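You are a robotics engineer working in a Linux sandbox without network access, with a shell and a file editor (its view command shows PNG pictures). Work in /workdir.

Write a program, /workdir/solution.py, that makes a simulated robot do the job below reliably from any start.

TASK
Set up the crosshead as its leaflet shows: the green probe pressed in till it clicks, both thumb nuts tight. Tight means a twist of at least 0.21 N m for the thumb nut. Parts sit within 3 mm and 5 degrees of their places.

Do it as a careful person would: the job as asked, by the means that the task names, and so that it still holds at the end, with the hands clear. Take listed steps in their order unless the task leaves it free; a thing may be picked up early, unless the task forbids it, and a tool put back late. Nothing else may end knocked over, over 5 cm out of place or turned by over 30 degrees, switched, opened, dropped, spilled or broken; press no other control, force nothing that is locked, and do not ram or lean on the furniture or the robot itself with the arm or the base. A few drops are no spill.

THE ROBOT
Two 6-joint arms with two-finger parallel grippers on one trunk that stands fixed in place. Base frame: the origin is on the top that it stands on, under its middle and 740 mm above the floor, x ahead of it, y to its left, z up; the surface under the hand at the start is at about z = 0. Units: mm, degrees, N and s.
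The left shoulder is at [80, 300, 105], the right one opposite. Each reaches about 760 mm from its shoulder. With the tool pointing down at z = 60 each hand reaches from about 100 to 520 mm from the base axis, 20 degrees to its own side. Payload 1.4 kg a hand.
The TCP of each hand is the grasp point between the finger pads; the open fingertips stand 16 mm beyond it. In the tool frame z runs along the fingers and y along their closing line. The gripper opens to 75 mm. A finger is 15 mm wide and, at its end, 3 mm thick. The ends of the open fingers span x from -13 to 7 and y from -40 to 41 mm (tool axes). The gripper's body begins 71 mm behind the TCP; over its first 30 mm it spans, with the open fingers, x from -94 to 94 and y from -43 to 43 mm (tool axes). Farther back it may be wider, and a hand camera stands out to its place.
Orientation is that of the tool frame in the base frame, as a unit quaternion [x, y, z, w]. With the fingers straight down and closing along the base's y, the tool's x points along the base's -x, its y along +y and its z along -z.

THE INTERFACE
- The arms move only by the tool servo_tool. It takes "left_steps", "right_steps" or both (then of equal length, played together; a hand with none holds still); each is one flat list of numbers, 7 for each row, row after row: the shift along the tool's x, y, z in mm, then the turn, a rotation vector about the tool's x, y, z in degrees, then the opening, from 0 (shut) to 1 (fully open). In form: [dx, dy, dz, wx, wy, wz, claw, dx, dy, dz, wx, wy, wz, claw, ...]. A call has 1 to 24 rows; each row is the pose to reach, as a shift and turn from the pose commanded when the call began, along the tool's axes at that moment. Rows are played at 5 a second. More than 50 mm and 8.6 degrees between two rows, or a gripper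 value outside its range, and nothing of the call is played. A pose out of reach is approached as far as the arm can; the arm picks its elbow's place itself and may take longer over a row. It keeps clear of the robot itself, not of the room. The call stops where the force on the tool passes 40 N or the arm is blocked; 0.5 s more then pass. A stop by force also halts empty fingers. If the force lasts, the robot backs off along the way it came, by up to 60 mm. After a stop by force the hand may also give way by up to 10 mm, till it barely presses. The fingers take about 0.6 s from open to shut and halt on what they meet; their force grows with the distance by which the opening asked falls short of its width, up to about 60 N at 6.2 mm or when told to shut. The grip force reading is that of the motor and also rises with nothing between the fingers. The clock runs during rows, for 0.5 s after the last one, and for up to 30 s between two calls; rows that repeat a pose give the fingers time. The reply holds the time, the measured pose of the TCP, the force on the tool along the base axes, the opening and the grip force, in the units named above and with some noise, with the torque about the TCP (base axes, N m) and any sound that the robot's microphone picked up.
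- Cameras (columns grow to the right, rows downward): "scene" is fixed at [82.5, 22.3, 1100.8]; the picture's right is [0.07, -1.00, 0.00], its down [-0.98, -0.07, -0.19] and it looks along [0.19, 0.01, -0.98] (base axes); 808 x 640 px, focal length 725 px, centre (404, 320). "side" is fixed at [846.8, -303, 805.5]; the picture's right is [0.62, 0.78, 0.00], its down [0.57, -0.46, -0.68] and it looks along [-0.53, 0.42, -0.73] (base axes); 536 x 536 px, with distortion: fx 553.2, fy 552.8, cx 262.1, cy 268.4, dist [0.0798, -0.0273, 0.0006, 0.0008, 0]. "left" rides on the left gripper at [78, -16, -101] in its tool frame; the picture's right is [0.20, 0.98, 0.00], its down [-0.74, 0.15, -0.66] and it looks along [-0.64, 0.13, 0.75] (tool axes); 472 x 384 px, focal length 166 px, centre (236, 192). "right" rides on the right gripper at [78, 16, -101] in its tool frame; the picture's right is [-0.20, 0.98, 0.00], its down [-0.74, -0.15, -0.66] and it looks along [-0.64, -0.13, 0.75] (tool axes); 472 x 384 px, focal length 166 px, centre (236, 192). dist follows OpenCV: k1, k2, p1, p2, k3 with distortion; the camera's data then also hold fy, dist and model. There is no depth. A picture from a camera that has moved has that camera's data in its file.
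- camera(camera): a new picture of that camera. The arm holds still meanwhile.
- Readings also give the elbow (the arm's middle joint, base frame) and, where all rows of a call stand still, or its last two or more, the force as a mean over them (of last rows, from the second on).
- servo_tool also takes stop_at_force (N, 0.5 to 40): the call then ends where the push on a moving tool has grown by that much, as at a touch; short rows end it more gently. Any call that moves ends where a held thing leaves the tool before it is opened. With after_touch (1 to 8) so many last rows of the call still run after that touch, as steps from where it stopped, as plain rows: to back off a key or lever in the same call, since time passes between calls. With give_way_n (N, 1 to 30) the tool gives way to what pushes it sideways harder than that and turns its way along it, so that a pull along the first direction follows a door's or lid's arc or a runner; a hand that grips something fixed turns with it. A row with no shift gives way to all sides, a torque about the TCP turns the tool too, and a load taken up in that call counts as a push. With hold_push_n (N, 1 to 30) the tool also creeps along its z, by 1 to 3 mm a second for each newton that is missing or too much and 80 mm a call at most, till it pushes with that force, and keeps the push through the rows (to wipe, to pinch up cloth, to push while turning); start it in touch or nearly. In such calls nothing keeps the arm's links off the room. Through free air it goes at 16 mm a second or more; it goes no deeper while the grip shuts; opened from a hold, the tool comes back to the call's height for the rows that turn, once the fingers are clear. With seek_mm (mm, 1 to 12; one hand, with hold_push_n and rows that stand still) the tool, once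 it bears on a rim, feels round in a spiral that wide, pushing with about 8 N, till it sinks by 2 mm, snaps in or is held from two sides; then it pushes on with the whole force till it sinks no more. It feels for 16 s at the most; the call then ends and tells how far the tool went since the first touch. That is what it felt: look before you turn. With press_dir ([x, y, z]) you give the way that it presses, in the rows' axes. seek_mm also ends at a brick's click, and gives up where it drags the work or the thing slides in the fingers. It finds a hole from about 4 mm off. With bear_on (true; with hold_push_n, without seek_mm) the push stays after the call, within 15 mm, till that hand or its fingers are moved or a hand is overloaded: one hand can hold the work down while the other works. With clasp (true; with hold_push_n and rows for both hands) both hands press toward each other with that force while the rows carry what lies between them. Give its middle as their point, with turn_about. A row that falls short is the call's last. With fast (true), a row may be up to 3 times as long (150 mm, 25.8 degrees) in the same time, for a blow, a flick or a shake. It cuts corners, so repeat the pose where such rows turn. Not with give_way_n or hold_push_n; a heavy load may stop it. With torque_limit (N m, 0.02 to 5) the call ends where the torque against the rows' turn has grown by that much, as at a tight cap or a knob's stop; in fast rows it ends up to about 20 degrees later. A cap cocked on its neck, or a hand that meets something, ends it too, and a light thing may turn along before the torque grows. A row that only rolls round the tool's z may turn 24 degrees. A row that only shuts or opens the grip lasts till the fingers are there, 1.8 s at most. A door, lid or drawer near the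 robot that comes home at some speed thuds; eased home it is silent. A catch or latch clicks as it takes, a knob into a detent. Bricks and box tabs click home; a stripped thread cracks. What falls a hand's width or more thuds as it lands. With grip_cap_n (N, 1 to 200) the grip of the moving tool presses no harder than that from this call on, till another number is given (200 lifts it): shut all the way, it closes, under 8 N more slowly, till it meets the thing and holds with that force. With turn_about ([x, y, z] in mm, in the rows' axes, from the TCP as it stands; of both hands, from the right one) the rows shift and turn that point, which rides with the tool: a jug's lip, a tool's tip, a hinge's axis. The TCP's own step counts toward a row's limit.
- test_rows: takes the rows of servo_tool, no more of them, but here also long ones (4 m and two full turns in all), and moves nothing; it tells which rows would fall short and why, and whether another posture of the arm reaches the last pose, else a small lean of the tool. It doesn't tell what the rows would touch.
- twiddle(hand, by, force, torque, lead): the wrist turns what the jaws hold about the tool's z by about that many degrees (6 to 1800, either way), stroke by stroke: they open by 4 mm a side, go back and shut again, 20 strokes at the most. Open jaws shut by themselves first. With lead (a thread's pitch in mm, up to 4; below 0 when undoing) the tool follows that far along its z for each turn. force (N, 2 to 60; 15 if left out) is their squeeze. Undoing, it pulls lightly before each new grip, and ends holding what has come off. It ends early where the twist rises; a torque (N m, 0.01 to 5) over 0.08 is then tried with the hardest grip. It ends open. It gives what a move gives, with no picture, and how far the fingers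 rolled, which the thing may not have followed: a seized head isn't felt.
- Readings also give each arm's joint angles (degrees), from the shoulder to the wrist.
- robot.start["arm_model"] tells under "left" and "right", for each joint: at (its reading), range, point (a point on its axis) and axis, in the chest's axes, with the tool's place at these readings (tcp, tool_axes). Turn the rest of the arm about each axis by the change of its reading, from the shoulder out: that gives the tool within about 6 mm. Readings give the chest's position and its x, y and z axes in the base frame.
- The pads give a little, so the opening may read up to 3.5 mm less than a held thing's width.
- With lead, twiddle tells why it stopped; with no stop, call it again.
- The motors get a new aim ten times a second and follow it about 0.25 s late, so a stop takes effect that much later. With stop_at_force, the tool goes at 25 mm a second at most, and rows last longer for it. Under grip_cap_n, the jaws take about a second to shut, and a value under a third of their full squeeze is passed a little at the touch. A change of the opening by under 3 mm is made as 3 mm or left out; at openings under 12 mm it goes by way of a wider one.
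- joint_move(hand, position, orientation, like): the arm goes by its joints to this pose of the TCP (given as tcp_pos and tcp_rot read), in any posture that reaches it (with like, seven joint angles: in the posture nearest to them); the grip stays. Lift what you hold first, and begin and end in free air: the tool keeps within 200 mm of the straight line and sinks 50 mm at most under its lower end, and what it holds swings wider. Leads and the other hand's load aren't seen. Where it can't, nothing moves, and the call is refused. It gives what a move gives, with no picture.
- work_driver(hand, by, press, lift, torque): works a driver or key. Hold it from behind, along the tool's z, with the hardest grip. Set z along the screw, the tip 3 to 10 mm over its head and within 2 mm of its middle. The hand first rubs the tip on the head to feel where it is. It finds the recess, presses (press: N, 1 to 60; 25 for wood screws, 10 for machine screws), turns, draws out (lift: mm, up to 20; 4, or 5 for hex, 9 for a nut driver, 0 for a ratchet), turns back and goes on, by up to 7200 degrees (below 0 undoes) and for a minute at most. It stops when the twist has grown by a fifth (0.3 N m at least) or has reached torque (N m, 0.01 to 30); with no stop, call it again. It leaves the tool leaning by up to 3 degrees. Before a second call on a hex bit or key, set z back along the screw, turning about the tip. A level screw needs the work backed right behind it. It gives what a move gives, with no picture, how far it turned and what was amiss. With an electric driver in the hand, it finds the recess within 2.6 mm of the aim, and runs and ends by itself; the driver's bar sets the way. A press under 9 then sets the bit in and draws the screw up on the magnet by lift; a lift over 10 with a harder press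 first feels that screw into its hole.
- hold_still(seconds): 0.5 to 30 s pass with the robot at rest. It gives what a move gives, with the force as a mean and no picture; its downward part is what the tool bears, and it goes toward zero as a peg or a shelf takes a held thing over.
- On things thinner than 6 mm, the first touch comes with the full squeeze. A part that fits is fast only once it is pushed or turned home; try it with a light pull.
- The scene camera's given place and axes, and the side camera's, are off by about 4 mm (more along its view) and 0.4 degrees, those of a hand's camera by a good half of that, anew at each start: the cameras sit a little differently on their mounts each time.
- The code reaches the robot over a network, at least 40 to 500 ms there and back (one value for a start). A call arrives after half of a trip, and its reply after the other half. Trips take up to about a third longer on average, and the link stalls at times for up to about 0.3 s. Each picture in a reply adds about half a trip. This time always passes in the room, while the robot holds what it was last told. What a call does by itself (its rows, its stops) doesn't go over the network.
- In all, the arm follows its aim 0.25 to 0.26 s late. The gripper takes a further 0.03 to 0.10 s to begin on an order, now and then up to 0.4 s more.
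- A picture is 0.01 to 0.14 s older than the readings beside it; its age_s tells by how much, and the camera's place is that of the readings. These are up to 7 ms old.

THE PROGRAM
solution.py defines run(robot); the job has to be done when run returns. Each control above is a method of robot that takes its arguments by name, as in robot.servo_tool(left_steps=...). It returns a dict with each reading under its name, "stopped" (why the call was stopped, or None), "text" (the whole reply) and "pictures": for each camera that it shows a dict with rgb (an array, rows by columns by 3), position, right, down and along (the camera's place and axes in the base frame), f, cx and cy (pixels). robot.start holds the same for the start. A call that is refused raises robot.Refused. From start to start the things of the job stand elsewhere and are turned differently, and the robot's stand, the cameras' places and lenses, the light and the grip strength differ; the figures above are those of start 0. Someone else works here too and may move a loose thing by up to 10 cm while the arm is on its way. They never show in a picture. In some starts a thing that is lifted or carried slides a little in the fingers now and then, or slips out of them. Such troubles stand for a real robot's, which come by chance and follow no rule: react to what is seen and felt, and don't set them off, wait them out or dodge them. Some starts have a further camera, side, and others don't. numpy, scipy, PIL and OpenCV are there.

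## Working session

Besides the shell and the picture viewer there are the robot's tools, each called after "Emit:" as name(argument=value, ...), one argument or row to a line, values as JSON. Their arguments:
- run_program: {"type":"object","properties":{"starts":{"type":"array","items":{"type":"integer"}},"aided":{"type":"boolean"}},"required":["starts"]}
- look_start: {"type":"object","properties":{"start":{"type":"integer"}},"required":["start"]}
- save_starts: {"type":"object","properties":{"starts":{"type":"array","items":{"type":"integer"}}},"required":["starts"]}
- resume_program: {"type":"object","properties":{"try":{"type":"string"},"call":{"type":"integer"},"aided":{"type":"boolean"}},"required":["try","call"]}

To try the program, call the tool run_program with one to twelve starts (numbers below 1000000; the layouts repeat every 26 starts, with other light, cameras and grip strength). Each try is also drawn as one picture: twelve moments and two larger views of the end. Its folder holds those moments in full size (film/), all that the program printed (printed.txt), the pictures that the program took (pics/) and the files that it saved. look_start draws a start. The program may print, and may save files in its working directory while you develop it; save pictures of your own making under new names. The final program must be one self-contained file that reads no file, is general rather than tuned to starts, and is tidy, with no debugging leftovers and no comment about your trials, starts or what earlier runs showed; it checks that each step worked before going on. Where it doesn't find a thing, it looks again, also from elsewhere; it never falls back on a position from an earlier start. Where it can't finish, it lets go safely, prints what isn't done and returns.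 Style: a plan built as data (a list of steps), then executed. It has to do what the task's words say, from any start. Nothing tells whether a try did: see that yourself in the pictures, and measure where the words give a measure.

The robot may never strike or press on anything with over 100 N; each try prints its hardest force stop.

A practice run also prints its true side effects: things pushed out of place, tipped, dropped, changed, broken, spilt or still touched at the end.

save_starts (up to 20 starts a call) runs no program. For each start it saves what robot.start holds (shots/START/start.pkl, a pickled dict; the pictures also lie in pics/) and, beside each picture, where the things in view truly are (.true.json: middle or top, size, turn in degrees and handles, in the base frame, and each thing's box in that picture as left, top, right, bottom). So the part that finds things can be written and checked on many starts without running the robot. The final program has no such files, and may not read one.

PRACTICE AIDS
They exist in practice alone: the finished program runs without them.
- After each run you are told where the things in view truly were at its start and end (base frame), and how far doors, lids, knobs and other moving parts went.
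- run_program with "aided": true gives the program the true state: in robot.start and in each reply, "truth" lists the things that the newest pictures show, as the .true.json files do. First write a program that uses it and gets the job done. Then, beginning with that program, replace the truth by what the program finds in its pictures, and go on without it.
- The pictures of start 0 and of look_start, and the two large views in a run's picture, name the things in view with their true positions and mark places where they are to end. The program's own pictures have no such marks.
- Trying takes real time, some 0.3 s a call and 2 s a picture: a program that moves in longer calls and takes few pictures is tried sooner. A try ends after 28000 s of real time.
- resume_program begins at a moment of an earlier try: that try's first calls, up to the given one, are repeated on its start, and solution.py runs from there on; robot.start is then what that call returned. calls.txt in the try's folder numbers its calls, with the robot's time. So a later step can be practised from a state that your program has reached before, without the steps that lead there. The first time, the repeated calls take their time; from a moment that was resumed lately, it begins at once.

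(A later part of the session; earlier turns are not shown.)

```bash
cd /workdir; cat src/a_geometry.py src/b_shapes.py
```

```text
"""Sets up the extrusion crosshead as its leaflet shows.

Units are mm, degrees, N and s. A pose is a 4 x 4 matrix in the base frame.
"""
import contextlib
import functools
import itertools
import re
from dataclasses import dataclass, field

import cv2
import numpy as np
from scipy.optimize import least_squares
from scipy.spatial.transform import Rotation

# ---------------------------------------------------------------- geometry

UP = np.array([0.0, 0.0, 1.0])
norm = np.linalg.norm


def unit(v):
    return v / np.maximum(norm(v, axis=-1, keepdims=True), 1e-9)


def about(axis, degrees):
    """Rotation matrices about a coordinate axis (0, 1 or 2), for one angle or many."""
    a = np.radians(degrees)
    i, j = (axis + 1) % 3, (axis + 2) % 3
    R = np.zeros(np.shape(a) + (3, 3))
    R[..., axis, axis] = 1
    R[..., i, i] = R[..., j, j] = np.cos(a)
    R[..., j, i] = np.sin(a)
    R[..., i, j] = -np.sin(a)
    return R


def pose(R=np.eye(3), p=(0, 0, 0)):
    T = np.zeros(np.broadcast_shapes(np.shape(R)[:-2], np.shape(p)[:-1]) + (4, 4))
    T[..., :3, :3], T[..., :3, 3], T[..., 3, 3] = R, p, 1
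    return T


def inverse(T):
    return np.linalg.inv(T)


def carry(T, points):
    return np.asarray(points, float) @ T[:3, :3].T + T[:3, 3]


def twist(d):
    """The pose of a shift and a rotation vector in degrees."""
    return pose(cv2.Rodrigues(np.radians(np.asarray(d[3:6], float)))[0], d[:3])


def untwist(T):
    turn = Rotation.from_matrix(T[..., :3, :3]).as_rotvec(degrees=True)
    return np.concatenate([T[..., :3, 3], turn], -1)


def shifted(T, shift):
    return pose(T[:3, :3], T[:3, 3] + shift)


def raised(T, height):
    return pose(p=height * UP) @ T


def turned(T, rotation, point):
    """T turned by a rotation of the base frame about a point."""
    return pose(rotation @ T[:3, :3], point + rotation @ (T[:3, 3] - point))


def between(A, B, share):
    return A @ twist(untwist(inverse(A) @ B) * share)


def aligning(a, b):
    """The smallest rotation that takes direction a to direction b."""
    axis = np.cross(a, b)
    return cv2.Rodrigues(unit(axis) * np.arctan2(norm(axis), a @ b))[0]


def level(T):
    """T stood upright about its origin."""
    return pose(aligning(T[:3, 2], UP) @ T[:3, :3], T[:3, 3])


def wrap(degrees):
    return (degrees + 180) % 360 - 180


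def angle(a, b):
    return float(np.degrees(np.arctan2(norm(np.cross(a, b)), a @ b)))


def to_segment(points, a, b):
    share = np.clip(((points - a) * (b - a)).sum(-1) / ((b - a) ** 2).sum(-1), 0, 1)
    return norm(points - a - share[..., None] * (b - a), axis=-1)


def bearing(v):
    return float(np.degrees(np.arctan2(v[1], v[0])))


def flat(x, y, yaw=0.0, z=0.0):
    return pose(about(2, yaw), (x, y, z))


def spokes(count):
    a = np.arange(count) * 2 * np.pi / count
    return np.stack([np.cos(a), np.sin(a), 0 * a], 1)


def lattice(xs, ys, zs):
    return np.array(list(itertools.product(xs, ys, zs)), float)
# ---------------------------------------------------------------- shapes


@dataclass
class Shape:
    """A solid made of upright cones and boxes, with the edges by which it is seen.

    A rim's or an outline's last number tells whether the picture is brighter
    outside it (1), inside it (-1) or either (0).
    """

    cones: tuple = ()     # x, y, z0, z1, r0, r1
    boxes: tuple = ()     # x, y, z0, z1, half x, half y
    bores: tuple = ()     # x, y, z0, z1, r
    rims: tuple = ()      # x, y, z, r, contrast
    outlines: tuple = ()  # z, half x, half y, contrast
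    flanks: tuple = ()    # z0, z1, r0, r1
    spacing: float = 2.5

    def __post_init__(self):
        edges = [(np.zeros((0, 3)), np.zeros((0, 3)), 0)]
        for x, y, z, r, contrast in self.rims:
            out = spokes(int(np.clip(6.3 * r / self.spacing, 10, 48)))
            edges.append(((x, y, z) + r * out, np.cross(UP, out), contrast))
        for z, a, b, contrast in self.outlines:
            for out, half, length in zip(spokes(4), (a, b, a, b), (b, a, b, a)):
                along = np.cross(UP, out)
                s = np.linspace(2 - length, length - 2, int(length / self.spacing))[:, None]
                edges.append((z * UP + half * out + s * along, along + 0 * s, contrast))
        self.points = np.vstack([e[0] for e in edges])
        self.tangents = np.vstack([e[1] for e in edges])
        self.contrasts = np.concatenate([np.full(len(e[0]), e[2]) for e in edges])
        self.radius = max([np.hypot(c[0], c[1]) + max(c[4:]) for c in self.cones]
                          + [np.hypot(abs(b[0]) + b[4], abs(b[1]) + b[5]) for b in self.boxes])
        self.height = max(s[3] for s in (*self.cones, *self.boxes))
        self.middle, self.reach = UP * self.height / 2, np.hypot(self.radius, self.height / 2)
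        self.hull = np.vstack(
            [(x, y, z) + r * spokes(8) for x, y, z0, z1, r0, r1 in self.cones for z, r in ((z0, r0), (z1, r1))]
            + [list(itertools.product(x + np.linspace(-a, a, 7), (y - b, y, y + b), (z0, z1)))
               for x, y, z0, z1, a, b in self.boxes])

    def distance(self, points):
        """How far points of the shape's frame lie outside it."""
        x, y, z = np.moveaxis(points, -1, 0)
        d = np.full(x.shape, 1e3)
        for cx, cy, z0, z1, r0, r1 in self.cones:
            r = r0 + (r1 - r0) * np.clip((z - z0) / (z1 - z0), 0, 1)
            d = np.minimum(d, corner(np.hypot(x - cx, y - cy) - r, np.maximum(z0 - z, z - z1)))
        for cx, cy, z0, z1, a, b in self.boxes:
            side = corner(np.abs(x - cx) - a, np.abs(y - cy) - b)
            d = np.minimum(d, corner(side, np.maximum(z0 - z, z - z1)))
        for cx, cy, z0, z1, r in self.bores:
            d = np.maximum(d, -np.maximum(np.hypot(x - cx, y - cy) - r, np.maximum(z0 - z, z - z1)))
        return d

    def edges(self, eye):
        """Edge points, their tangents and contrasts, as seen from a point of the shape's frame."""
        points, tangents = [self.points], [self.tangents]
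        for z0, z1, r0, r1 in self.flanks:
            slope = (r1 - r0) / (z1 - z0)
            cosine = (r0 + slope * (eye[2] - z0)) / max(np.hypot(eye[0], eye[1]), 1e-6)
            if abs(cosine) >= 1:
                continue
            s = np.linspace(1, z1 - z0 - 1, max(2, int(1.3 * (z1 - z0) / self.spacing)))[:, None]
            for sign in (1, -1):
                out = about(2, bearing(eye) + sign * np.degrees(np.arccos(cosine)))[:, 0]
                points.append((r0 + slope * s) * out + (z0 + s) * UP)
                tangents.append(unit(UP + slope * out) + 0 * s)
        points = np.vstack(points)
        return points, np.vstack(tangents), np.r_[self.contrasts, np.zeros(len(points) - len(self.points))]


def corner(a, b):
    return np.hypot(np.maximum(a, 0), np.maximum(b, 0)) + np.minimum(np.maximum(a, b), 0)


def turned_shape(steps, bores=(), rims=(), flanks=(), spacing=2.0):
    """A shape of revolution: steps are (z0, z1, r0, r1), bores (z0, z1, r), rims (z, r)."""
    return Shape(cones=[(0, 0, *s) for s in steps], bores=[(0, 0, *b) for b in bores],
                 rims=[(0, 0, z, r, 0) for z, r in rims], flanks=flanks, spacing=spacing)


TOP = 70.0
STUD_TOP = TOP + 80
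HEATER_HOLES = [(40, 40), (40, -40), (-40, 40), (-40, -40)]
STUDS = [(0, 42), (0, -42)]
PROBE_HOLE = (-42, 0)

BLOCK = Shape(
    cones=[(x, y, TOP, STUD_TOP, 4, 4) for x, y in STUDS],
    boxes=[(0, 0, 0, 10, 73, 85.3), (0, 0, 0, TOP, 58, 58), (75, 0, 12, TOP - 2, 17, 26)],
    bores=[(0, 0, TOP - 30, TOP + 1, 21.7), (*PROBE_HOLE, TOP - 26, TOP + 1, 2.6)]
    + [(x, y, TOP - 38, TOP + 1, 5) for x, y in HEATER_HOLES],
    rims=[(0, 0, TOP, 21.7, 1), (*PROBE_HOLE, TOP, 2.56, 1)]
    + [(x, y, TOP, 4.92, 1) for x, y in HEATER_HOLES],
    outlines=[(TOP, 58, 58, -1), (10, 73, 85.3, 0)])

SHAPES = {
    "sleeve": turned_shape([(0, 30, 21, 21), (30, 40, 27, 27)], [(29, 41, 12.5)], [(39.3, 27), (40, 13.1)]),
    "guider": turned_shape([(0, 10, 12, 12), (10, 20, 15, 15), (20, 43, 11.1, 2.9)], [],
                           [(0.6, 11.6), (10.8, 14.4), (20.2, 14.8), (20.8, 10.9), (43, 3.1)],
                           [(0, 10, 12, 12), (10, 20, 14.7, 14.7), (20, 43, 11.1, 3)]),
    "ring": turned_shape([(0, 16, 27, 27)], [(-1, 17, 15.6)], [(0.4, 26.8), (0.2, 15.7), (15.5, 26.9), (16, 15.9)],
                         [(0, 16, 26.7, 26.7)]),
    "carrier": turned_shape([(0, 5, 15, 15), (5, 22, 27, 27)], [(-1, 23, 11.5), (12, 23, 16.5)],
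                            [(5.7, 26.3), (21.7, 26.7), (21.7, 16.3)], [(5, 22, 26.6, 26.6)]),
    "die": turned_shape([(0, 17, 16, 16), (17, 26, 9, 9)], [], [(17, 16), (26, 8.6), (26, 2.3)]),
    "heater": turned_shape([(0, 37, 4.8, 4.8), (37, 58, 8, 8)], [], [(0.8, 4.7), (37.9, 8), (57.4, 8.1), (58.4, 4.5)],
                           [(1, 37, 4.85, 4.85), (38, 57, 8, 8)], 1.5),
    "probe": turned_shape([(0, 2, 1.1, 2.3), (2, 24, 2.3, 2.3), (24, 46, 6.8, 6.8)], [], [(0, 1.1), (24.1, 6.8), (46, 6.8)],
                          [(2, 24, 2.25, 2.25), (24, 46, 6.9, 6.9)], 1.5),
    "plate": Shape(boxes=[(0, 0, 0, 10, 58, 21)], bores=[(0, 0, -1, 11, 10.5), (42, 0, -1, 11, 4.6), (-42, 0, -1, 11, 4.6)],
                   rims=[(0, 0, 10, 10.5, 0), (42, 0, 10, 4.6, 0), (-42, 0, 10, 4.6, 0)],
                   outlines=[(10, 58, 21, 0), (0, 58, 21, 0)]),
    "collar": turned_shape([(0, 9, 11, 11)], [(-1, 10, 4.4)], [(8.8, 11), (9, 4.4)], spacing=1.5),
    "nut": turned_shape([(0, 4, 8, 8), (4, 14, 15, 15)], [(-1, 15, 4)], [(5.5, 14), (13.7, 14.5), (14.5, 3.9)],
                        [(4, 13, 14.5, 14.5)]),
}

RACK = Shape(boxes=[(0, 0, 0, 46, 20, 108)])
POST = turned_shape([(0, 45, 50, 50), (45, 1000, 30, 30)])
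ARM_BASE = turned_shape([(0, 135, 45, 45)])
LEAFLET = Shape(boxes=[(2, 0, 0, 328, 2, 210), (70, 0, 0, 220, 70, 200)])


@dataclass(eq=False)
class Thing:
    kind: str
    shape: Shape
    T: np.ndarray
    fixed: bool = False

    @property
    def place(self):
        return self.T[:3, 3]


def clearance(spheres, things):
    """For each set of spheres (x, y, z, r) the least gap to the table and the things, 40 at most."""
    centres, radii = spheres[..., :3].reshape(-1, 3), spheres[..., 3].ravel()
    gap = np.minimum(centres[:, 2] - radii, 40)
    for thing in things:
        near = norm(centres - carry(thing.T, thing.shape.middle), axis=1) < thing.shape.reach + radii + 40
        gap[near] = np.minimum(gap[near], thing.shape.distance(carry(inverse(thing.T), centres[near])) - radii[near])
    return gap.reshape(spheres.shape[:-1]).min(-1)
```

```bash
cd /workdir; cat src/c_sight.py src/f_survey.py
```

```text
# ---------------------------------------------------------------- pictures


def sample(image, uv, mode=cv2.INTER_LINEAR):
    """The image's values at an array of pixel positions."""
    shape = uv.shape[:-1]
    uv = uv.reshape(-1, 2).astype(np.float32)
    grid = np.resize(uv, (len(uv) // 1024 + 1, 1024, 2))
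    values = cv2.remap(image, grid, None, mode, borderMode=cv2.BORDER_REPLICATE)
    return values.reshape((-1,) + image.shape[2:])[:len(uv)].reshape(shape + image.shape[2:])


def camera_pose(picture):
    u, _, v = np.linalg.svd(np.array([picture[k] for k in ("right", "down", "along")], float).T)
    return pose(u @ v, picture["position"])


class View:
    """A picture, the best known pose of its camera, and the solids that hide part of it."""

    def __init__(self, picture, T, hiders=()):
        self.T, self.hiders = T, list(hiders)
        self.focal = np.array([picture["f"], picture.get("fy", picture["f"])])
        self.centre = np.array([picture["cx"], picture["cy"]]) - 0.5
        rgb = np.asarray(picture["rgb"], np.float32)
        if picture.get("dist") is not None:
            K = np.array([[self.focal[0], 0, self.centre[0]], [0, self.focal[1], self.centre[1]], [0, 0, 1]])
            rgb = cv2.undistort(rgb, K, np.array(picture["dist"], float))
        self.rgb = cv2.GaussianBlur(rgb, (0, 0), 0.6)
        r, g, b = np.moveaxis(self.rgb, -1, 0)
        self.tones = np.dstack([(r + g + b) / 3, 1.3 * (r - g), 0.6 * (r + g) - 1.2 * b])
        self.size = np.array(rgb.shape[1::-1])

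    def pixels(self, points):
        """Pixel positions of points of the camera's frame."""
        return self.centre + self.focal * points[..., :2] / np.maximum(points[..., 2:], 1)

    def project(self, points):
        return self.pixels(carry(inverse(self.T), points))

    def inside(self, uv, border=3):
        return ((uv > border) & (uv < self.size - 1 - border)).all(-1)

    def on_level(self, uv, z):
        """Where the rays through pixels meet a level plane."""
        rays = np.concatenate([(uv - self.centre) / self.focal, np.ones_like(uv[..., :1])], -1) @ self.T[:3, :3].T
        return self.T[:3, 3] + rays * (z - self.T[2, 3]) / np.minimum(rays[..., 2:], -1e-3)

    def hidden(self, points, solids, margin):
        """Which points of the base frame lie behind one of the solids, given as (shape, pose)."""
        eye = self.T[:3, 3]
        rays, length = unit(eye - points), norm(eye - points, axis=1)
        found = np.zeros(len(points), bool)
        for shape, T in solids:
            middle, reach = carry(T, shape.middle), shape.reach + max(margin, 0)
            along = ((middle - points) * rays).sum(1)
            near = (norm(middle - points - along[:, None] * rays, axis=1) < reach) & (along > -reach) & ~found
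            if near.any():
                s = along[near, None] + np.arange(-reach, reach, 2.0)
                d = shape.distance(carry(inverse(T), points[near, None] + s[..., None] * rays[near, None]))
                found[near] = ((d < np.minimum(margin, s / 3 - 0.7)) & (s > 0) & (s < length[near, None] - 20)).any(1)
        return found


@dataclass
class Fit:
    """Where a shape and its pivot were seen, and how well its edges agreed with the picture."""

    T: np.ndarray
    pivot: np.ndarray
    agreement: float
    count: int
    information: np.ndarray


class Outline:
    """The edges of a shape that a view should show if the shape stood near a pose."""

    def __init__(self, view, shape, T, others=()):
        points, tangents, contrasts = shape.edges(carry(inverse(T), view.T[:3, 3]))
        placed = carry(T, points)
        seen = view.inside(view.project(placed)) & ~view.hidden(placed, [(shape, T)], -0.3)
        seen &= ~view.hidden(placed, [*view.hiders, *others], 1.5)
        self.view, self.points, self.tangents, self.contrasts = view, points[seen], tangents[seen], contrasts[seen]

    def at(self, T):
        """Pixel positions and normals of the edges, for one pose of the shape or many."""
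        M = inverse(self.view.T) @ T
        R = np.swapaxes(M[..., :3, :3], -1, -2)
        points = self.points @ R + M[..., None, :3, 3]
        uv = self.view.pixels(points)
        along = unit(self.view.pixels(points + 0.1 * self.tangents @ R) - uv)
        return uv, np.stack([-along[..., 1], along[..., 0]], -1)

    def strength(self, step):
        """Edge strength of steps in tone across the edges (first axis: the edges)."""
        contrast = self.contrasts.reshape((-1,) + (1,) * (step.ndim - 2))
        return np.where(contrast == 0, norm(step, axis=-1), contrast * step[..., 0])

    def scores(self, poses, blur):
        """How well each pose lays the edges on steps of the picture, from 0 to 1."""
        tones = cv2.GaussianBlur(self.view.tones, (0, 0), blur)
        uv, normal = (np.swapaxes(a, 0, 1) for a in self.at(poses))
        along = normal[..., ::-1] * (1, -1)
        across, beside = (sample(tones, uv + blur * d) - sample(tones, uv - blur * d) for d in (normal, along))
        return np.tanh(np.maximum(self.strength(across) - norm(beside, axis=-1), 0) / 18).mean(0)

    def measure(self, T, reach):
        """For each edge point the offset of the nearest clear step, and whether there is one."""
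        uv, normal = self.at(T)
        s = np.arange(-reach - 1, reach + 1.01, 0.5)
        tones = sample(self.view.tones, uv[:, None] + normal[:, None] * s[:, None], cv2.INTER_CUBIC)
        g, s = self.strength(tones[:, 2:] - tones[:, :-2]), s[2:-2]
        before, peak, after = g[:, :-2], g[:, 1:-1], g[:, 2:]
        merit = np.where((peak >= before) & (peak > after), np.minimum(peak, 12 + 0.3 * peak), 0)
        i, k = np.arange(len(g)), (merit * np.exp(-(s / reach) ** 2)).argmax(1)
        before, peak, after = before[i, k], peak[i, k], after[i, k]
        offset = s[k] + 0.25 * np.clip((before - after) / np.minimum(before - 2 * peak + after, -1e-6), -1, 1)
        return uv + normal * offset[:, None], normal, np.where(merit[i, k] > 4, np.minimum(peak / 15, 1), 0)


def fit_shape(view, shape, T, spread, pivot=None, start=None, others=(), reaches=(3, 2, 1.5, 1.5)):
    """Fits a shape's edges to a view.

    The shape is expected at T, give or take `spread` along and about the axes of `pivot`.
    """
    pivot = T if pivot is None else pivot
    tail, spread = inverse(pivot) @ T, np.maximum(spread, 1e-3)
    x = np.zeros(6) if start is None else untwist(inverse(pivot) @ start @ inverse(tail))
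    outline = Outline(view, shape, pivot @ twist(x) @ tail, others)
    if len(outline.points) < 12:
        return Fit(T, pivot, 0.0, 0, np.zeros((6, 6)))
    for reach in reaches:
        target, normal, weight = outline.measure(pivot @ twist(x) @ tail, reach)
        for scale in (reach / 2, reach / 3, reach / 4):
            poses = np.array([pivot @ twist(x + d) @ tail for d in np.vstack([np.zeros(6), 0.01 * np.eye(6)])])
            errors = ((outline.at(poses)[0] - target) * normal).sum(-1)
            error, J = errors[0], (errors[1:] - errors[0]).T / 0.01
            w = weight / (1 + (error / scale) ** 2) ** 2
            information = J.T @ (w[:, None] * J)
            x = x - np.linalg.solve(information + np.diag(spread ** -2.0), J.T @ (w * error) + x / spread ** 2)
    agreement = float(np.mean(np.sqrt(weight) * (np.abs(error) < 0.7)))
    return Fit(pivot @ twist(x) @ tail, pivot @ twist(x), agreement, len(error), information)


def shifts(T, span, step, yaws=(0,), plane=np.eye(4)):
    """Poses round T, shifted along the x and y axes of a plane."""
    offsets = np.arange(-span, span + 0.1, step)
    turns = pose(about(2, np.array(yaws, float)) @ T[:3, :3], T[:3, 3])
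    return (pose(p=lattice(offsets, offsets, [0]) @ plane[:3, :3].T)[:, None] @ turns).reshape(-1, 4, 4)


def search_shape(view, shape, T, spread, guesses, blur=1.2, tries=3, **options):
    """Fits a shape from the best few of many guessed poses."""
    outline = Outline(view, shape, T, options.get("others", ()))
    if len(outline.points) < 12:
        return Fit(T, T, 0.0, 0, np.zeros((6, 6)))
    scores, middles = outline.scores(guesses, blur), view.project(guesses[:, :3, 3])
    fits = []
    for _ in range(tries):
        best = scores.argmax()
        fits.append(fit_shape(view, shape, T, spread, start=guesses[best], **options))
        scores[norm(middles - middles[best], axis=1) < 2.5 * blur] = -1
    return max(fits, key=lambda f: f.agreement * min(1, f.count / (0.7 * len(outline.points))))
# ---------------------------------------------------------------- finding things by their colours

TABLE_COLOUR = np.array([0.66, 1.0, 0.83], np.float32)
STANDING, LYING = np.eye(4), pose(about(1, 84.5), (-29, 0, 4.6))
LEANING = pose(about(1, 36))


def ramp(x, low, high):
    return np.clip((x - low) / (high - low), 0, 1)


def colour_maps(view, covered=()):
    """How much each pixel looks like each material; spheres in `covered` blank out the arms."""
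    r, g, b = np.moveaxis(view.rgb, -1, 0)
    table = (g > 1.25 * r) & (g > 1.05 * b) & (g < 2 * r)
    glare = ramp(np.minimum(r, g), 205, 235) * ramp(b / (r + 1), 0.97, 0.88)
    typical = np.median(view.rgb[table], 0) if table.any() else 100 * TABLE_COLOUR
    r, g, b = np.moveaxis(view.rgb / typical * TABLE_COLOUR + 0.02, -1, 0)
    grey = (r + g + b) / 3
    solid, warm, blue = ramp(r / g, 0.74, 0.86), ramp(b / r, 0.9, 0.76), ramp(b / g, 1.15, 1.35)
    green = ramp(b / g, 0.76, 0.68) * ramp(r / g, 0.76, 0.66)
    plain = solid * (1 - warm) * (1 - blue)
    brightest = cv2.dilate(grey, np.ones((7, 7)))
    maps = {"solid": solid, "warm": np.maximum(warm * solid, glare), "blue": blue, "green": green,
            "table": (1 - solid) * (1 - blue) * (1 - green), "cold": 1 - warm * ramp(grey, 0.5, 1),
            "steel": plain * ramp(grey, 0.6, 0.9), "black": solid * (1 - warm) * ramp(grey, 1.5, 1.2),
            "white": solid * ramp(b / r, 0.6, 0.72) * ramp(grey, 0.9, 1.2),
            "hole": ramp(grey / brightest, 0.85, 0.6), "shade": ramp(grey / brightest, 0.9, 0.75),
            "face": ramp(grey / brightest, 0.55, 0.75)}
    seen = np.ones(grey.shape, np.float32)
    for x, y, z, radius in covered:
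        point = carry(inverse(view.T), (x, y, z))
        if point[2] > radius:
            cv2.circle(seen, np.round(view.pixels(point)).astype(int), int(radius * view.focal[0] / point[2]), 0, -1)
    seen[[0, -1]] = seen[:, [0, -1]] = 0
    return {name: (m * seen + 0.5 * (1 - seen) * (name == "table")).astype(np.float32) for name, m in maps.items()}


def circles(z, *radii):
    return np.vstack([r * spokes(12) + z * UP for r in radii])


def border(z, a, b):
    return np.vstack([lattice((-a, a), np.linspace(-b, b, 5), [z]), lattice(np.linspace(-a, a, 5), (-b, b), [z])])


@dataclass
class Look:
    """How a thing looks when it rests in one way: zones of (material, points, share expected)."""

    kind: str
    zones: list
    rest: np.ndarray = field(default_factory=lambda: STANDING)
    yaws: tuple = (0,)
    stride: float = 1.2


LOOKS = [
    Look("sleeve", [("steel", circles(40, 17, 24), 1), ("table", circles(40, 32), 0.7), ("hole", circles(30, 1), 0.7)]),
    Look("guider", [("warm", circles(20, 7, 13), 0.9), ("table", circles(20, 20), 0.7), ("face", circles(20, 13), 0.9),
                    ("shade", circles(28, 5), 0.8)]),
    Look("ring", [("warm", circles(16, 18.5, 24), 1), ("table", circles(16, 32), 0.7), ("cold", circles(16, 4, 11), 0.8)]),
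    Look("carrier", [("black", circles(22, 19, 24), 1), ("table", circles(14, 35), 0.9), ("shade", circles(22, 14), 0.4)]),
    Look("die", [("steel", circles(17, 13), 0.9), ("steel", circles(26, 5), 0.9), ("table", circles(17, 21), 0.8)]),
    Look("heater", [("white", circles(58, 1, 5.5), 1), ("face", circles(58, 1), 1), ("table", circles(58, 12.5), 0.7)]),
    Look("probe", [("green", circles(46, 1, 4), 1), ("warm", circles(24, 14), 0.55)], flat(0, 0, 0, 22)),
    Look("plate", [("black", lattice((-53, -30, -18, 18, 30, 53), (-15, 15), [10]), 1), ("table", border(5, 64, 28), 0.9),
                   ("table", circles(5, 4), 0.8)], yaws=range(0, 180, 6), stride=3),
    Look("collar", [("steel", circles(9, 7.7), 0.9), ("hole", circles(9, 1), 1), ("table", circles(9, 15), 0.8)]),
    Look("nut", [("warm", circles(14, 7, 12), 1), ("face", circles(14, 7, 11), 1), ("hole", circles(14, 1), 1),
                 ("table", circles(14, 20), 0.7)]),
    Look("heater", [("white", lattice([-4], (-4, 4), (41, 47, 54)), 1), ("solid", lattice([-4], [0], (4, 12, 20, 28)), 0.8),
                    ("table", lattice([0], (-9.5, 9.5), (2, 12, 22)), 0.9), ("table", lattice([0], (-13, 13), (42, 54)), 0.9),
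                    ("table", lattice([0], (-3, 3), (-6, 65)), 0.9)], LYING, range(0, 360, 8), 2),
]
BLOCK_LOOK = Look("block", [("steel", lattice((-52, -27, 27, 52), (-52, -25, 25, 52), [TOP]), 1), ("blue", border(10, 67, 79), 0.5),
                            ("table", border(10, 100, 94), 0.8), ("face", border(TOP, 54, 54), 1)], yaws=range(0, 180, 5), stride=4)
RACK_LOOK = Look("rack", [("warm", lattice((-12, 12), np.linspace(-98, 98, 8), [44]), 1), ("table", border(30, 34, 116), 0.8)],
                 yaws=range(0, 180, 4), stride=5)
LEAFLET_LOOK = Look("leaflet", [("white", lattice([0], np.linspace(-200, 200, 9), (8, 50)), 0.8),
                                ("table", lattice([0], np.linspace(-200, 200, 9), (-10, -25)), 0.9),
                                ("table", lattice([0], (-235, -222, 222, 235), (5, 20, 35)), 0.9),
                                ("hole", lattice([0], np.linspace(-190, 190, 20), np.linspace(20, 160, 8)), 0.12)],
                    LEANING, range(0, 360, 3), 8)


def likeness(view, maps, look, places, yaw):
    """Of many places on the table, those where a thing of this look may stand, with their scores."""
    scores, eye = np.ones(len(places)), inverse(view.T)
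    for material, points, share in look.zones:
        local = carry(flat(0, 0, yaw) @ look.rest, points) @ eye[:3, :3].T
        value = sample(maps[material], view.pixels(carry(eye, places)[:, None] + local)).mean(1) / share
        scores = scores * (np.minimum(value, 1) + 0.1 * value) / 1.1
        places, scores = places[scores > 0.25], scores[scores > 0.25]
        if not len(places):
            break
    return places, scores


def spot(view, maps, look, count=8):
    """The best places for a look, as (score, pose), best first."""
    material, points, _ = look.zones[0]
    anchor = carry(look.rest, points[0])
    rows, columns = np.nonzero(maps[material] > 0.5)
    hits = view.on_level(np.c_[columns, rows].astype(float), anchor[2])
    hits = hits[(np.abs(hits[:, 0] - 350) < 550) & (np.abs(hits[:, 1]) < 1100)]
    cells = np.round(hits[:, :2] / look.stride) @ (1, 1j)
    hits = hits[np.unique(cells, return_index=True)[1]]
    hits = hits[near_table(view, maps, hits, look)]
    found = []
    for yaw in look.yaws if len(hits) else ():
        places, scores = likeness(view, maps, look, hits - about(2, yaw) @ anchor, yaw)
        found += [(score, place, yaw) for score, place in zip(scores, places)]
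    best = []
    for score, place, yaw in sorted(found, key=lambda f: -f[0]):
        T = flat(place[0], place[1], yaw) @ look.rest
        if all(norm(T[:2, 3] - other[:2, 3]) > 15 for _, other in best):
            best.append((score, T))
        if len(best) == count:
            break
    return best


def near_table(view, maps, points, look):
    """Which points show close enough to the table's colour to be the rim of a thing."""
    away = cv2.distanceTransform((maps["table"] < 0.9).astype(np.uint8), cv2.DIST_L2, 3)
    return sample(away, view.project(points)) * norm(points - view.T[:3, 3], axis=1) / view.focal[0] < 15 + 8 * look.stride


def blank(view, maps, thing):
    """Takes a known thing out of the colour maps."""
    points = thing.shape.hull[thing.shape.hull[:, 0] == 0] if thing.kind == "leaflet" else thing.shape.hull
    outline = cv2.convexHull(view.project(carry(thing.T, points[points[:, 2] != STUD_TOP] * 0.95)).astype(np.int32))
    for name, m in maps.items():
        cv2.fillConvexPoly(m, outline, 0.7 if name == "table" else 0)


def spot_parts(view, maps, kinds, hiders):
    """What may be loose parts of these kinds, as (score, thing), best first."""
    found = []
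    for look in LOOKS:
        shape, spread = SHAPES[look.kind], np.array([3, 3, 0, 0, 0, 5 * (len(look.yaws) > 1)])
        for score, T in spot(view, maps, look) if look.kind in kinds else ():
            fit = fit_shape(view, shape, T, spread, pose(p=T[:3, 3]), others=hiders)
            found.append((score * min(1, fit.agreement / 0.7) ** 0.5, Thing(look.kind, shape, fit.T)))
    return sorted(found, key=lambda f: -f[0])


def overlap(a, b):
    """Whether two things stand too close to be both real."""
    inner = carry(inverse(a.T) @ b.T, (b.shape.hull - b.shape.middle) * 0.7 + b.shape.middle)
    return a.shape.distance(inner).min() < 0 or norm((a.place - b.place)[:2]) < (32 if a.kind == b.kind else 15)
```

```bash
cd /workdir; cat dev/lg.sh; cat dev/build.py; ls dev; for s in 5 11 13 14 18; do echo "=== $s"; W=170 dev/lg.sh 032_start$s | grep -E " hold |TROUBLE|slid|STOPPED|END|KEY|STATE" | head -70; done
```

```text
#!/bin/bash
# lg.sh [run] : compact log
r=${1:-$(ls -d /workdir/runs/*|tail -1)}; [ -d "$r" ] || r=$(ls -d /workdir/runs/$1*|tail -1)
grep -v -E " (found|calibrated) |stops so far|^left_|^right_|changed by as much" $r/log.txt | sed -E 's/ +/ /g; s/\[ /[/g; s/Step\(kind=//' | cut -c1-${W:-220}
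"""build.py [final | extra.py]"""
import glob,sys,re
src='\n\n\n'.join(open(f).read().strip('\n') for f in sorted(glob.glob('/workdir/src/*.py')))+'\n'
a=sys.argv[1] if len(sys.argv)>1 else ''
if a=='final': src=re.sub(r'(?m)^ *dbg(_fit)?\(.*\n','',src)
else: src="import os; os.environ['OMP_NUM_THREADS']=os.environ['OPENBLAS_NUM_THREADS']='1'\n"+src+'\n\n'+open('/workdir/dev/hooks.py').read()+(open(a).read() if a else '')
open('/workdir/solution.py','w').write(src); compile(src,'s','exec'); print(len(src.splitlines()),'lines')
__pycache__
build.py
cal2.py
cal3.py
cal4.py
calstudy.py
e1.py
e2.py
e3.py
e4.py
ed.py
fake.py
fit2.py
fit3.py
fitparts.py
hooks.py
lg.sh
lib.py
sheet.py
t1.py
t10.py
t11.py
t12.py
t13.py
t14.py
t15.py
t16.py
t17.py
t18.py
t19.py
t2.py
t20.py
t21.py
t22.py
t23.py
t24.py
t25.py
t26.py
t27.py
t28.py
t29.py
t3.py
t30.py
t31.py
t32.py
t4.py
t5.py
t6.py
t7.py
t8.py
t9.py
tw.py
x0.py
x1.py
x2.py
zoom.py
=== 5
0 t0 STATE 0 call 0
2 t11 STATE 1 call 2
3 t11 STATE 2 call 3
4 t11 STATE 3 call 4
18 t41 STATE 4 call 18
32 t68 STATE 5 call 32
32 t68 hold sleeve left 4.17 tilt 35 [2.28 0. 35.15] 20 bank -0.00
45 t90 #17 slid sleeve agree 0.68 n 89
54 t101 hold sleeve left 4.84 tilt 10 [-0.69 0. 32.96] 40 45 bank 0.00
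66 t118 #24 slid sleeve agree 0.61 n 75
78 t132 STATE 6 call 78
78 t132 hold guider left 3.18 tilt 10 [-0.69 0. 12.96] 20 45 bank -0.00
90 t151 #35 slid guider agree 0.58 n 93
102 t164 STATE 7 call 102
102 t164 hold ring left 3.51 tilt 10 [-0.69 0. 3.96] -10 35 bank 0.00
112 t177 #43 slid ring agree 0.67 n 157
125 t196 STATE 8 call 125
125 t196 hold carrier left 3.06 tilt 10 [-0.69 0. 8.96] 10 25 bank -0.00
147 t226 STATE 9 call 147
147 t226 hold die left 3.65 tilt 15 [-0.32 0. 11.92] 10 15 bank 0.00
159 t242 #67 slid die agree 0.68 n 75
170 t254 STATE 10 call 170
170 t254 hold heater left 4.54 tilt 5 [-0.92 0. 40.48] -50 -25 bank -0.00
195 t286 STATE 11 call 195
196 t286 hold heater left 4.98 tilt 5 [-0.92 0. 40.48] -30 -65 bank -0.00
221 t319 STATE 12 call 221
221 t319 hold heater left 5.35 tilt 35 [2.28 0. 43.15] -60 -55 bank 0.00
247 t355 STATE 13 call 247
248 t355 hold heater left 7.64 tilt 50 [4.66 0. 44.21] -40 5 bank 0.00
262 t378 #108 slid heater agree 0.70 n 152
278 t398 #113 slid heater agree 0.67 n 121
278 t398 slid [1.39 0.08 -11.29]
298 t423 #117 slid heater agree 0.54 n 82
298 t423 slid [-6.82 0.81 -31.71]
306 t432 slid [11.06 -1.54 0.06]
315 t442 slid [-0.16 -1.42 0.01]
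331 t461 STATE 14 call 331
332 t461 hold probe left 8.04 tilt 40 [3.08 0. 33.54] -50 -45 bank 0.00
362 t501 slid [1.65 -0.1 -8.41]
368 t508 slid [2.21 0.3 -0.01]
378 t518 slid [1.39 0.3 -0. ]
386 t526 slid [-1.15 0.78 0.03]
393 t534 slid [-0.44 0.08 0.03]
400 t540 slid [-0.79 -1.78 0.02]
406 t546 slid [2.13 -0.03 -0.03]
415 t556 slid [-3.06 0.62 0.04]
422 t563 slid [0.78 2. -0. ]
428 t569 slid [-2.42 -1.28 0.04]
435 t576 slid [0.51 -1.66 0. ]
441 t582 slid [-3.17 2.21 0.03]
441 t582 TROUBLE the probe does not go in
472 t645 hold probe left 14.03 tilt 40 [3.08 0. 33.54] -45 -45 bank -0.00
474 t652 TROUBLE the probe is not where it was seen
512 t730 hold probe left 14.08 tilt 40 [3.08 0. 33.54] -45 -45 bank -0.00
517 t749 TROUBLE the probe is not where it was seen
557 t835 TROUBLE no probe is in sight
597 t920 TROUBLE no probe is in sight
637 t1006 TROUBLE no probe is in sight
677 t1091 TROUBLE no probe is in sight
681 t1101 END real 1197
=== 11
0 t0 STATE 0 call 0
2 t12 STATE 1 call 2
3 t12 STATE 2 call 3
4 t12 STATE 3 call 4
17 t38 STATE 4 call 17
23 t57 TROUBLE the left arm fell short: None
25 t59 KEY servo_tool left hand out of reach, approached as far as the arm can row 5 (row 5: joint 4 at its end (1 is at the shoulder); short by 8.0 mm and 0.0 degrees)
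35 t90 TROUBLE the left arm fell short: None
37 t93 KEY servo_tool left hand out of reach, approached as far as the arm can row 5 (row 5: joint 4 at its end (1 is at the shoulder); short by 10.0 mm and 0.0 degrees)
47 t124 TROUBLE the left arm fell short: None
49 t127 KEY servo_tool left hand out of reach, approached as far as the arm can row 5 (row 5: joint 4 at its end (1 is at the shoulder); short by 9.0 mm and 0.0 degrees)
59 t159 TROUBLE the left arm fell short: None
61 t161 KEY servo_tool left hand out of reach, approached as far as the arm can row 5 (row 5: joint 4 at its end (1 is at the shoulder); short by 9.0 mm and 0.0 degrees)
71 t193 TROUBLE the left arm fell short: None
73 t196 KEY servo_tool left hand out of reach, approached as far as the arm can row 5 (row 5: joint 4 at its end (1 is at the shoulder); short by 9.0 mm and 0.0 degrees)
83 t227 TROUBLE the left arm fell short: None
85 t230 KEY servo_tool left hand out of reach, approached as far as the arm can row 5 (row 5: joint 4 at its end (1 is at the shoulder); short by 10.0 mm and 0.0 degrees)
95 t261 TROUBLE the left arm fell short: None
97 t264 KEY servo_tool left hand out of reach, approached as far as the arm can row 5 (row 5: joint 4 at its end (1 is at the shoulder); short by 10.0 mm and 0.0 degrees)
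99 t271 STOPPED stopped in row 24 (left hand): the arm was blocked; the commanded pose is now the measured one
99 t271 END real 219
=== 13
0 t0 STATE 0 call 0
2 t11 STATE 1 call 2
3 t11 STATE 2 call 3
4 t11 STATE 3 call 4
17 t44 STATE 4 call 17
31 t78 STATE 5 call 31
31 t78 hold sleeve left 11.81 tilt 15 [-0.32 0. 33.42] -70 0 bank 0.00
60 t121 STATE 6 call 60
60 t121 hold guider left 3.42 tilt 10 [-0.69 0. 12.96] -70 0 bank -0.00
86 t161 STATE 7 call 86
86 t161 hold ring left 3.38 tilt 15 [-0.32 0. 4.42] -80 -10 bank -0.00
114 t205 STATE 8 call 114
115 t205 hold carrier left 3.57 tilt 15 [-0.32 0. 9.42] -10 -20 bank -0.00
140 t245 STATE 9 call 140
141 t245 hold die left 3.02 tilt 15 [-0.32 0. 11.92] -50 -30 bank 0.00
168 t285 STATE 10 call 168
168 t285 hold heater left 5.39 tilt 35 [2.28 0. 43.15] 10 -80 bank -0.00
193 t326 STATE 11 call 193
193 t326 hold heater left 7.20 tilt 45 [3.89 0. 43.89] 0 -90 bank -0.00
226 t378 STATE 12 call 226
226 t378 hold heater right 5.26 tilt 35 [2.28 0. 43.15] 30 80 bank 0.00
256 t430 STATE 13 call 256
256 t430 hold heater left 21.90 tilt 68 [6.7 0. 51.08] 0 bank -0.17
271 t463 #96 slid heater agree 0.66 n 137
282 t495 hold heater right 5.99 tilt 35 [2.28 0. 43.15] 70 -260 bank 0.00
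287 t511 TROUBLE the heater is not where it was seen
292 t526 hold heater right 6.01 tilt 35 [2.28 0. 43.15] 60 -260 bank -0.00
296 t541 TROUBLE the heater is not where it was seen
302 t557 hold heater left 3.95 tilt 30 [1.51 0. 42.75] 0 bank 0.00
305 t571 TROUBLE the heater is not where it was seen
310 t585 TROUBLE the heater is out of reach
311 t585 TROUBLE the heater is out of reach
312 t585 TROUBLE the heater is out of reach
313 t585 TROUBLE the heater is out of reach
315 t710 END real 823
=== 14
0 t0 STATE 0 call 0
2 t11 STATE 1 call 2
3 t11 STATE 2 call 3
4 t11 STATE 3 call 4
17 t41 STATE 4 call 17
32 t70 STATE 5 call 32
32 t70 hold sleeve right 5.15 tilt 10 [-0.69 0. 32.96] 50 -45 bank -0.00
62 t119 STATE 6 call 62
62 t119 hold guider right 3.25 tilt 10 [-0.69 0. 12.96] 10 -45 bank 0.00
87 t154 STATE 7 call 87
87 t154 hold ring right 4.23 tilt 10 [-0.69 0. 3.96] -270 -35 bank -0.00
97 t171 #35 slid ring agree 0.65 n 92
112 t194 STATE 8 call 112
112 t194 hold carrier right 2.91 tilt 10 [-0.69 0. 8.96] 60 -25 bank 0.00
139 t233 STATE 9 call 139
139 t233 hold die right 3.45 tilt 15 [-0.32 0. 11.92] 60 -15 bank -0.00
164 t267 STATE 10 call 164
164 t267 hold heater right 4.86 tilt 5 [-0.92 0. 40.48] 0 65 bank -0.00
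191 t304 STATE 11 call 191
191 t304 hold heater right 6.09 tilt 5 [-0.92 0. 40.48] 0 25 bank 0.00
220 t342 STATE 12 call 220
221 t342 hold heater right 4.48 tilt 35 [2.28 0. 43.15] -10 35 bank -0.00
240 t369 slid [9.04 -1.47 0. ]
257 t390 STATE 13 call 257
257 t390 hold heater right 19.36 tilt 65 [6.5 0. 50.98] 15 15 bank -0.00
276 t423 slid [0.86 0.19 -0.01]
284 t431 slid [5.16 -2.47 0.04]
291 t440 slid [1.26 0.27 -0.01]
298 t447 slid [3.95 -2.79 0.06]
306 t456 slid [-0.9 1.58 -0.01]
313 t464 slid [0.15 -1.04 -0.01]
320 t472 slid [5.43 -0.98 0. ]
327 t481 slid [0.51 -0.3 0. ]
333 t488 slid [3.52 0.2 -0.03]
341 t497 slid [0.66 -1.69 0.01]
348 t505 slid [2.54 -1.53 0.01]
356 t514 slid [0.57 -0.01 -0. ]
356 t514 TROUBLE the heater does not go in
356 t514 TROUBLE row 1 steps farther than a row can; nothing moved
356 t514 TROUBLE row 1 steps farther than a row can; nothing moved
356 t514 TROUBLE row 1 steps farther than a row can; nothing moved
356 t514 TROUBLE row 1 steps farther than a row can; nothing moved
356 t514 TROUBLE row 1 steps farther than a row can; nothing moved
356 t514 TROUBLE row 1 steps farther than a row can; nothing moved
356 t514 END real 579
=== 18
0 t0 STATE 0 call 0
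2 t11 STATE 1 call 2
3 t11 STATE 2 call 3
8 t20 STATE 3 call 8
22 t49 STATE 4 call 22
37 t76 STATE 5 call 37
37 t76 hold sleeve right 5.11 tilt 10 [-0.69 0. 32.96] 80 -270 bank 0.00
69 t119 STATE 6 call 69
69 t119 hold guider right 5.14 tilt 15 [-0.32 0. 13.42] 30 -270 bank -0.00
98 t153 STATE 7 call 98
98 t153 hold ring right 2.93 tilt 10 [-0.69 0. 3.96] 70 80 bank -0.00
102 t159 TROUBLE the ring is not where it was seen
111 t180 hold ring right 3.16 tilt 10 [-0.69 0. 3.96] 40 80 bank -0.00
140 t224 STATE 8 call 140
140 t224 hold carrier right 4.32 tilt 20 [0.19 0. 9.88] 40 70 bank -0.00
168 t257 STATE 9 call 168
168 t257 hold die left 6.61 tilt 35 [2.28 0. 13.65] -20 -80 bank 0.00
201 t299 STATE 10 call 201
201 t299 hold heater right 4.45 tilt 5 [-0.92 0. 40.48] -40 20 bank -0.00
228 t338 STATE 11 call 228
228 t338 hold heater right 4.57 tilt 5 [-0.92 0. 40.48] -10 -20 bank -0.00
259 t371 STATE 12 call 259
259 t371 hold heater left 6.13 tilt 45 [3.89 0. 43.89] -30 -40 bank 0.00
264 t385 TROUBLE the heater is not where it was seen
273 t405 hold heater right 5.27 tilt 35 [2.28 0. 43.15] -10 -10 bank -0.00
278 t421 TROUBLE the heater is not where it was seen
290 t453 hold heater left 5.93 tilt 120 [0.5 0. 44.76] -86 bank -0.00
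303 t476 #90 slid heater agree 0.63 n 131
305 t497 #92 slid heater agree 0.78 n 133
311 t506 hold heater left 12.74 tilt 65 [6.5 0. 44.98] 30 -60 bank -0.00
322 t517 #96 slid heater agree 0.60 n 134
324 t523 #100 slid heater agree 0.57 n 137
332 t530 slid [5.51 -3.3 0.57]
332 t530 TROUBLE row 1 steps farther than a row can; nothing moved
332 t530 TROUBLE row 1 steps farther than a row can; nothing moved
332 t530 TROUBLE row 1 steps farther than a row can; nothing moved
332 t530 TROUBLE row 1 steps farther than a row can; nothing moved
332 t530 TROUBLE row 1 steps farther than a row can; nothing moved
332 t530 END real 583
```

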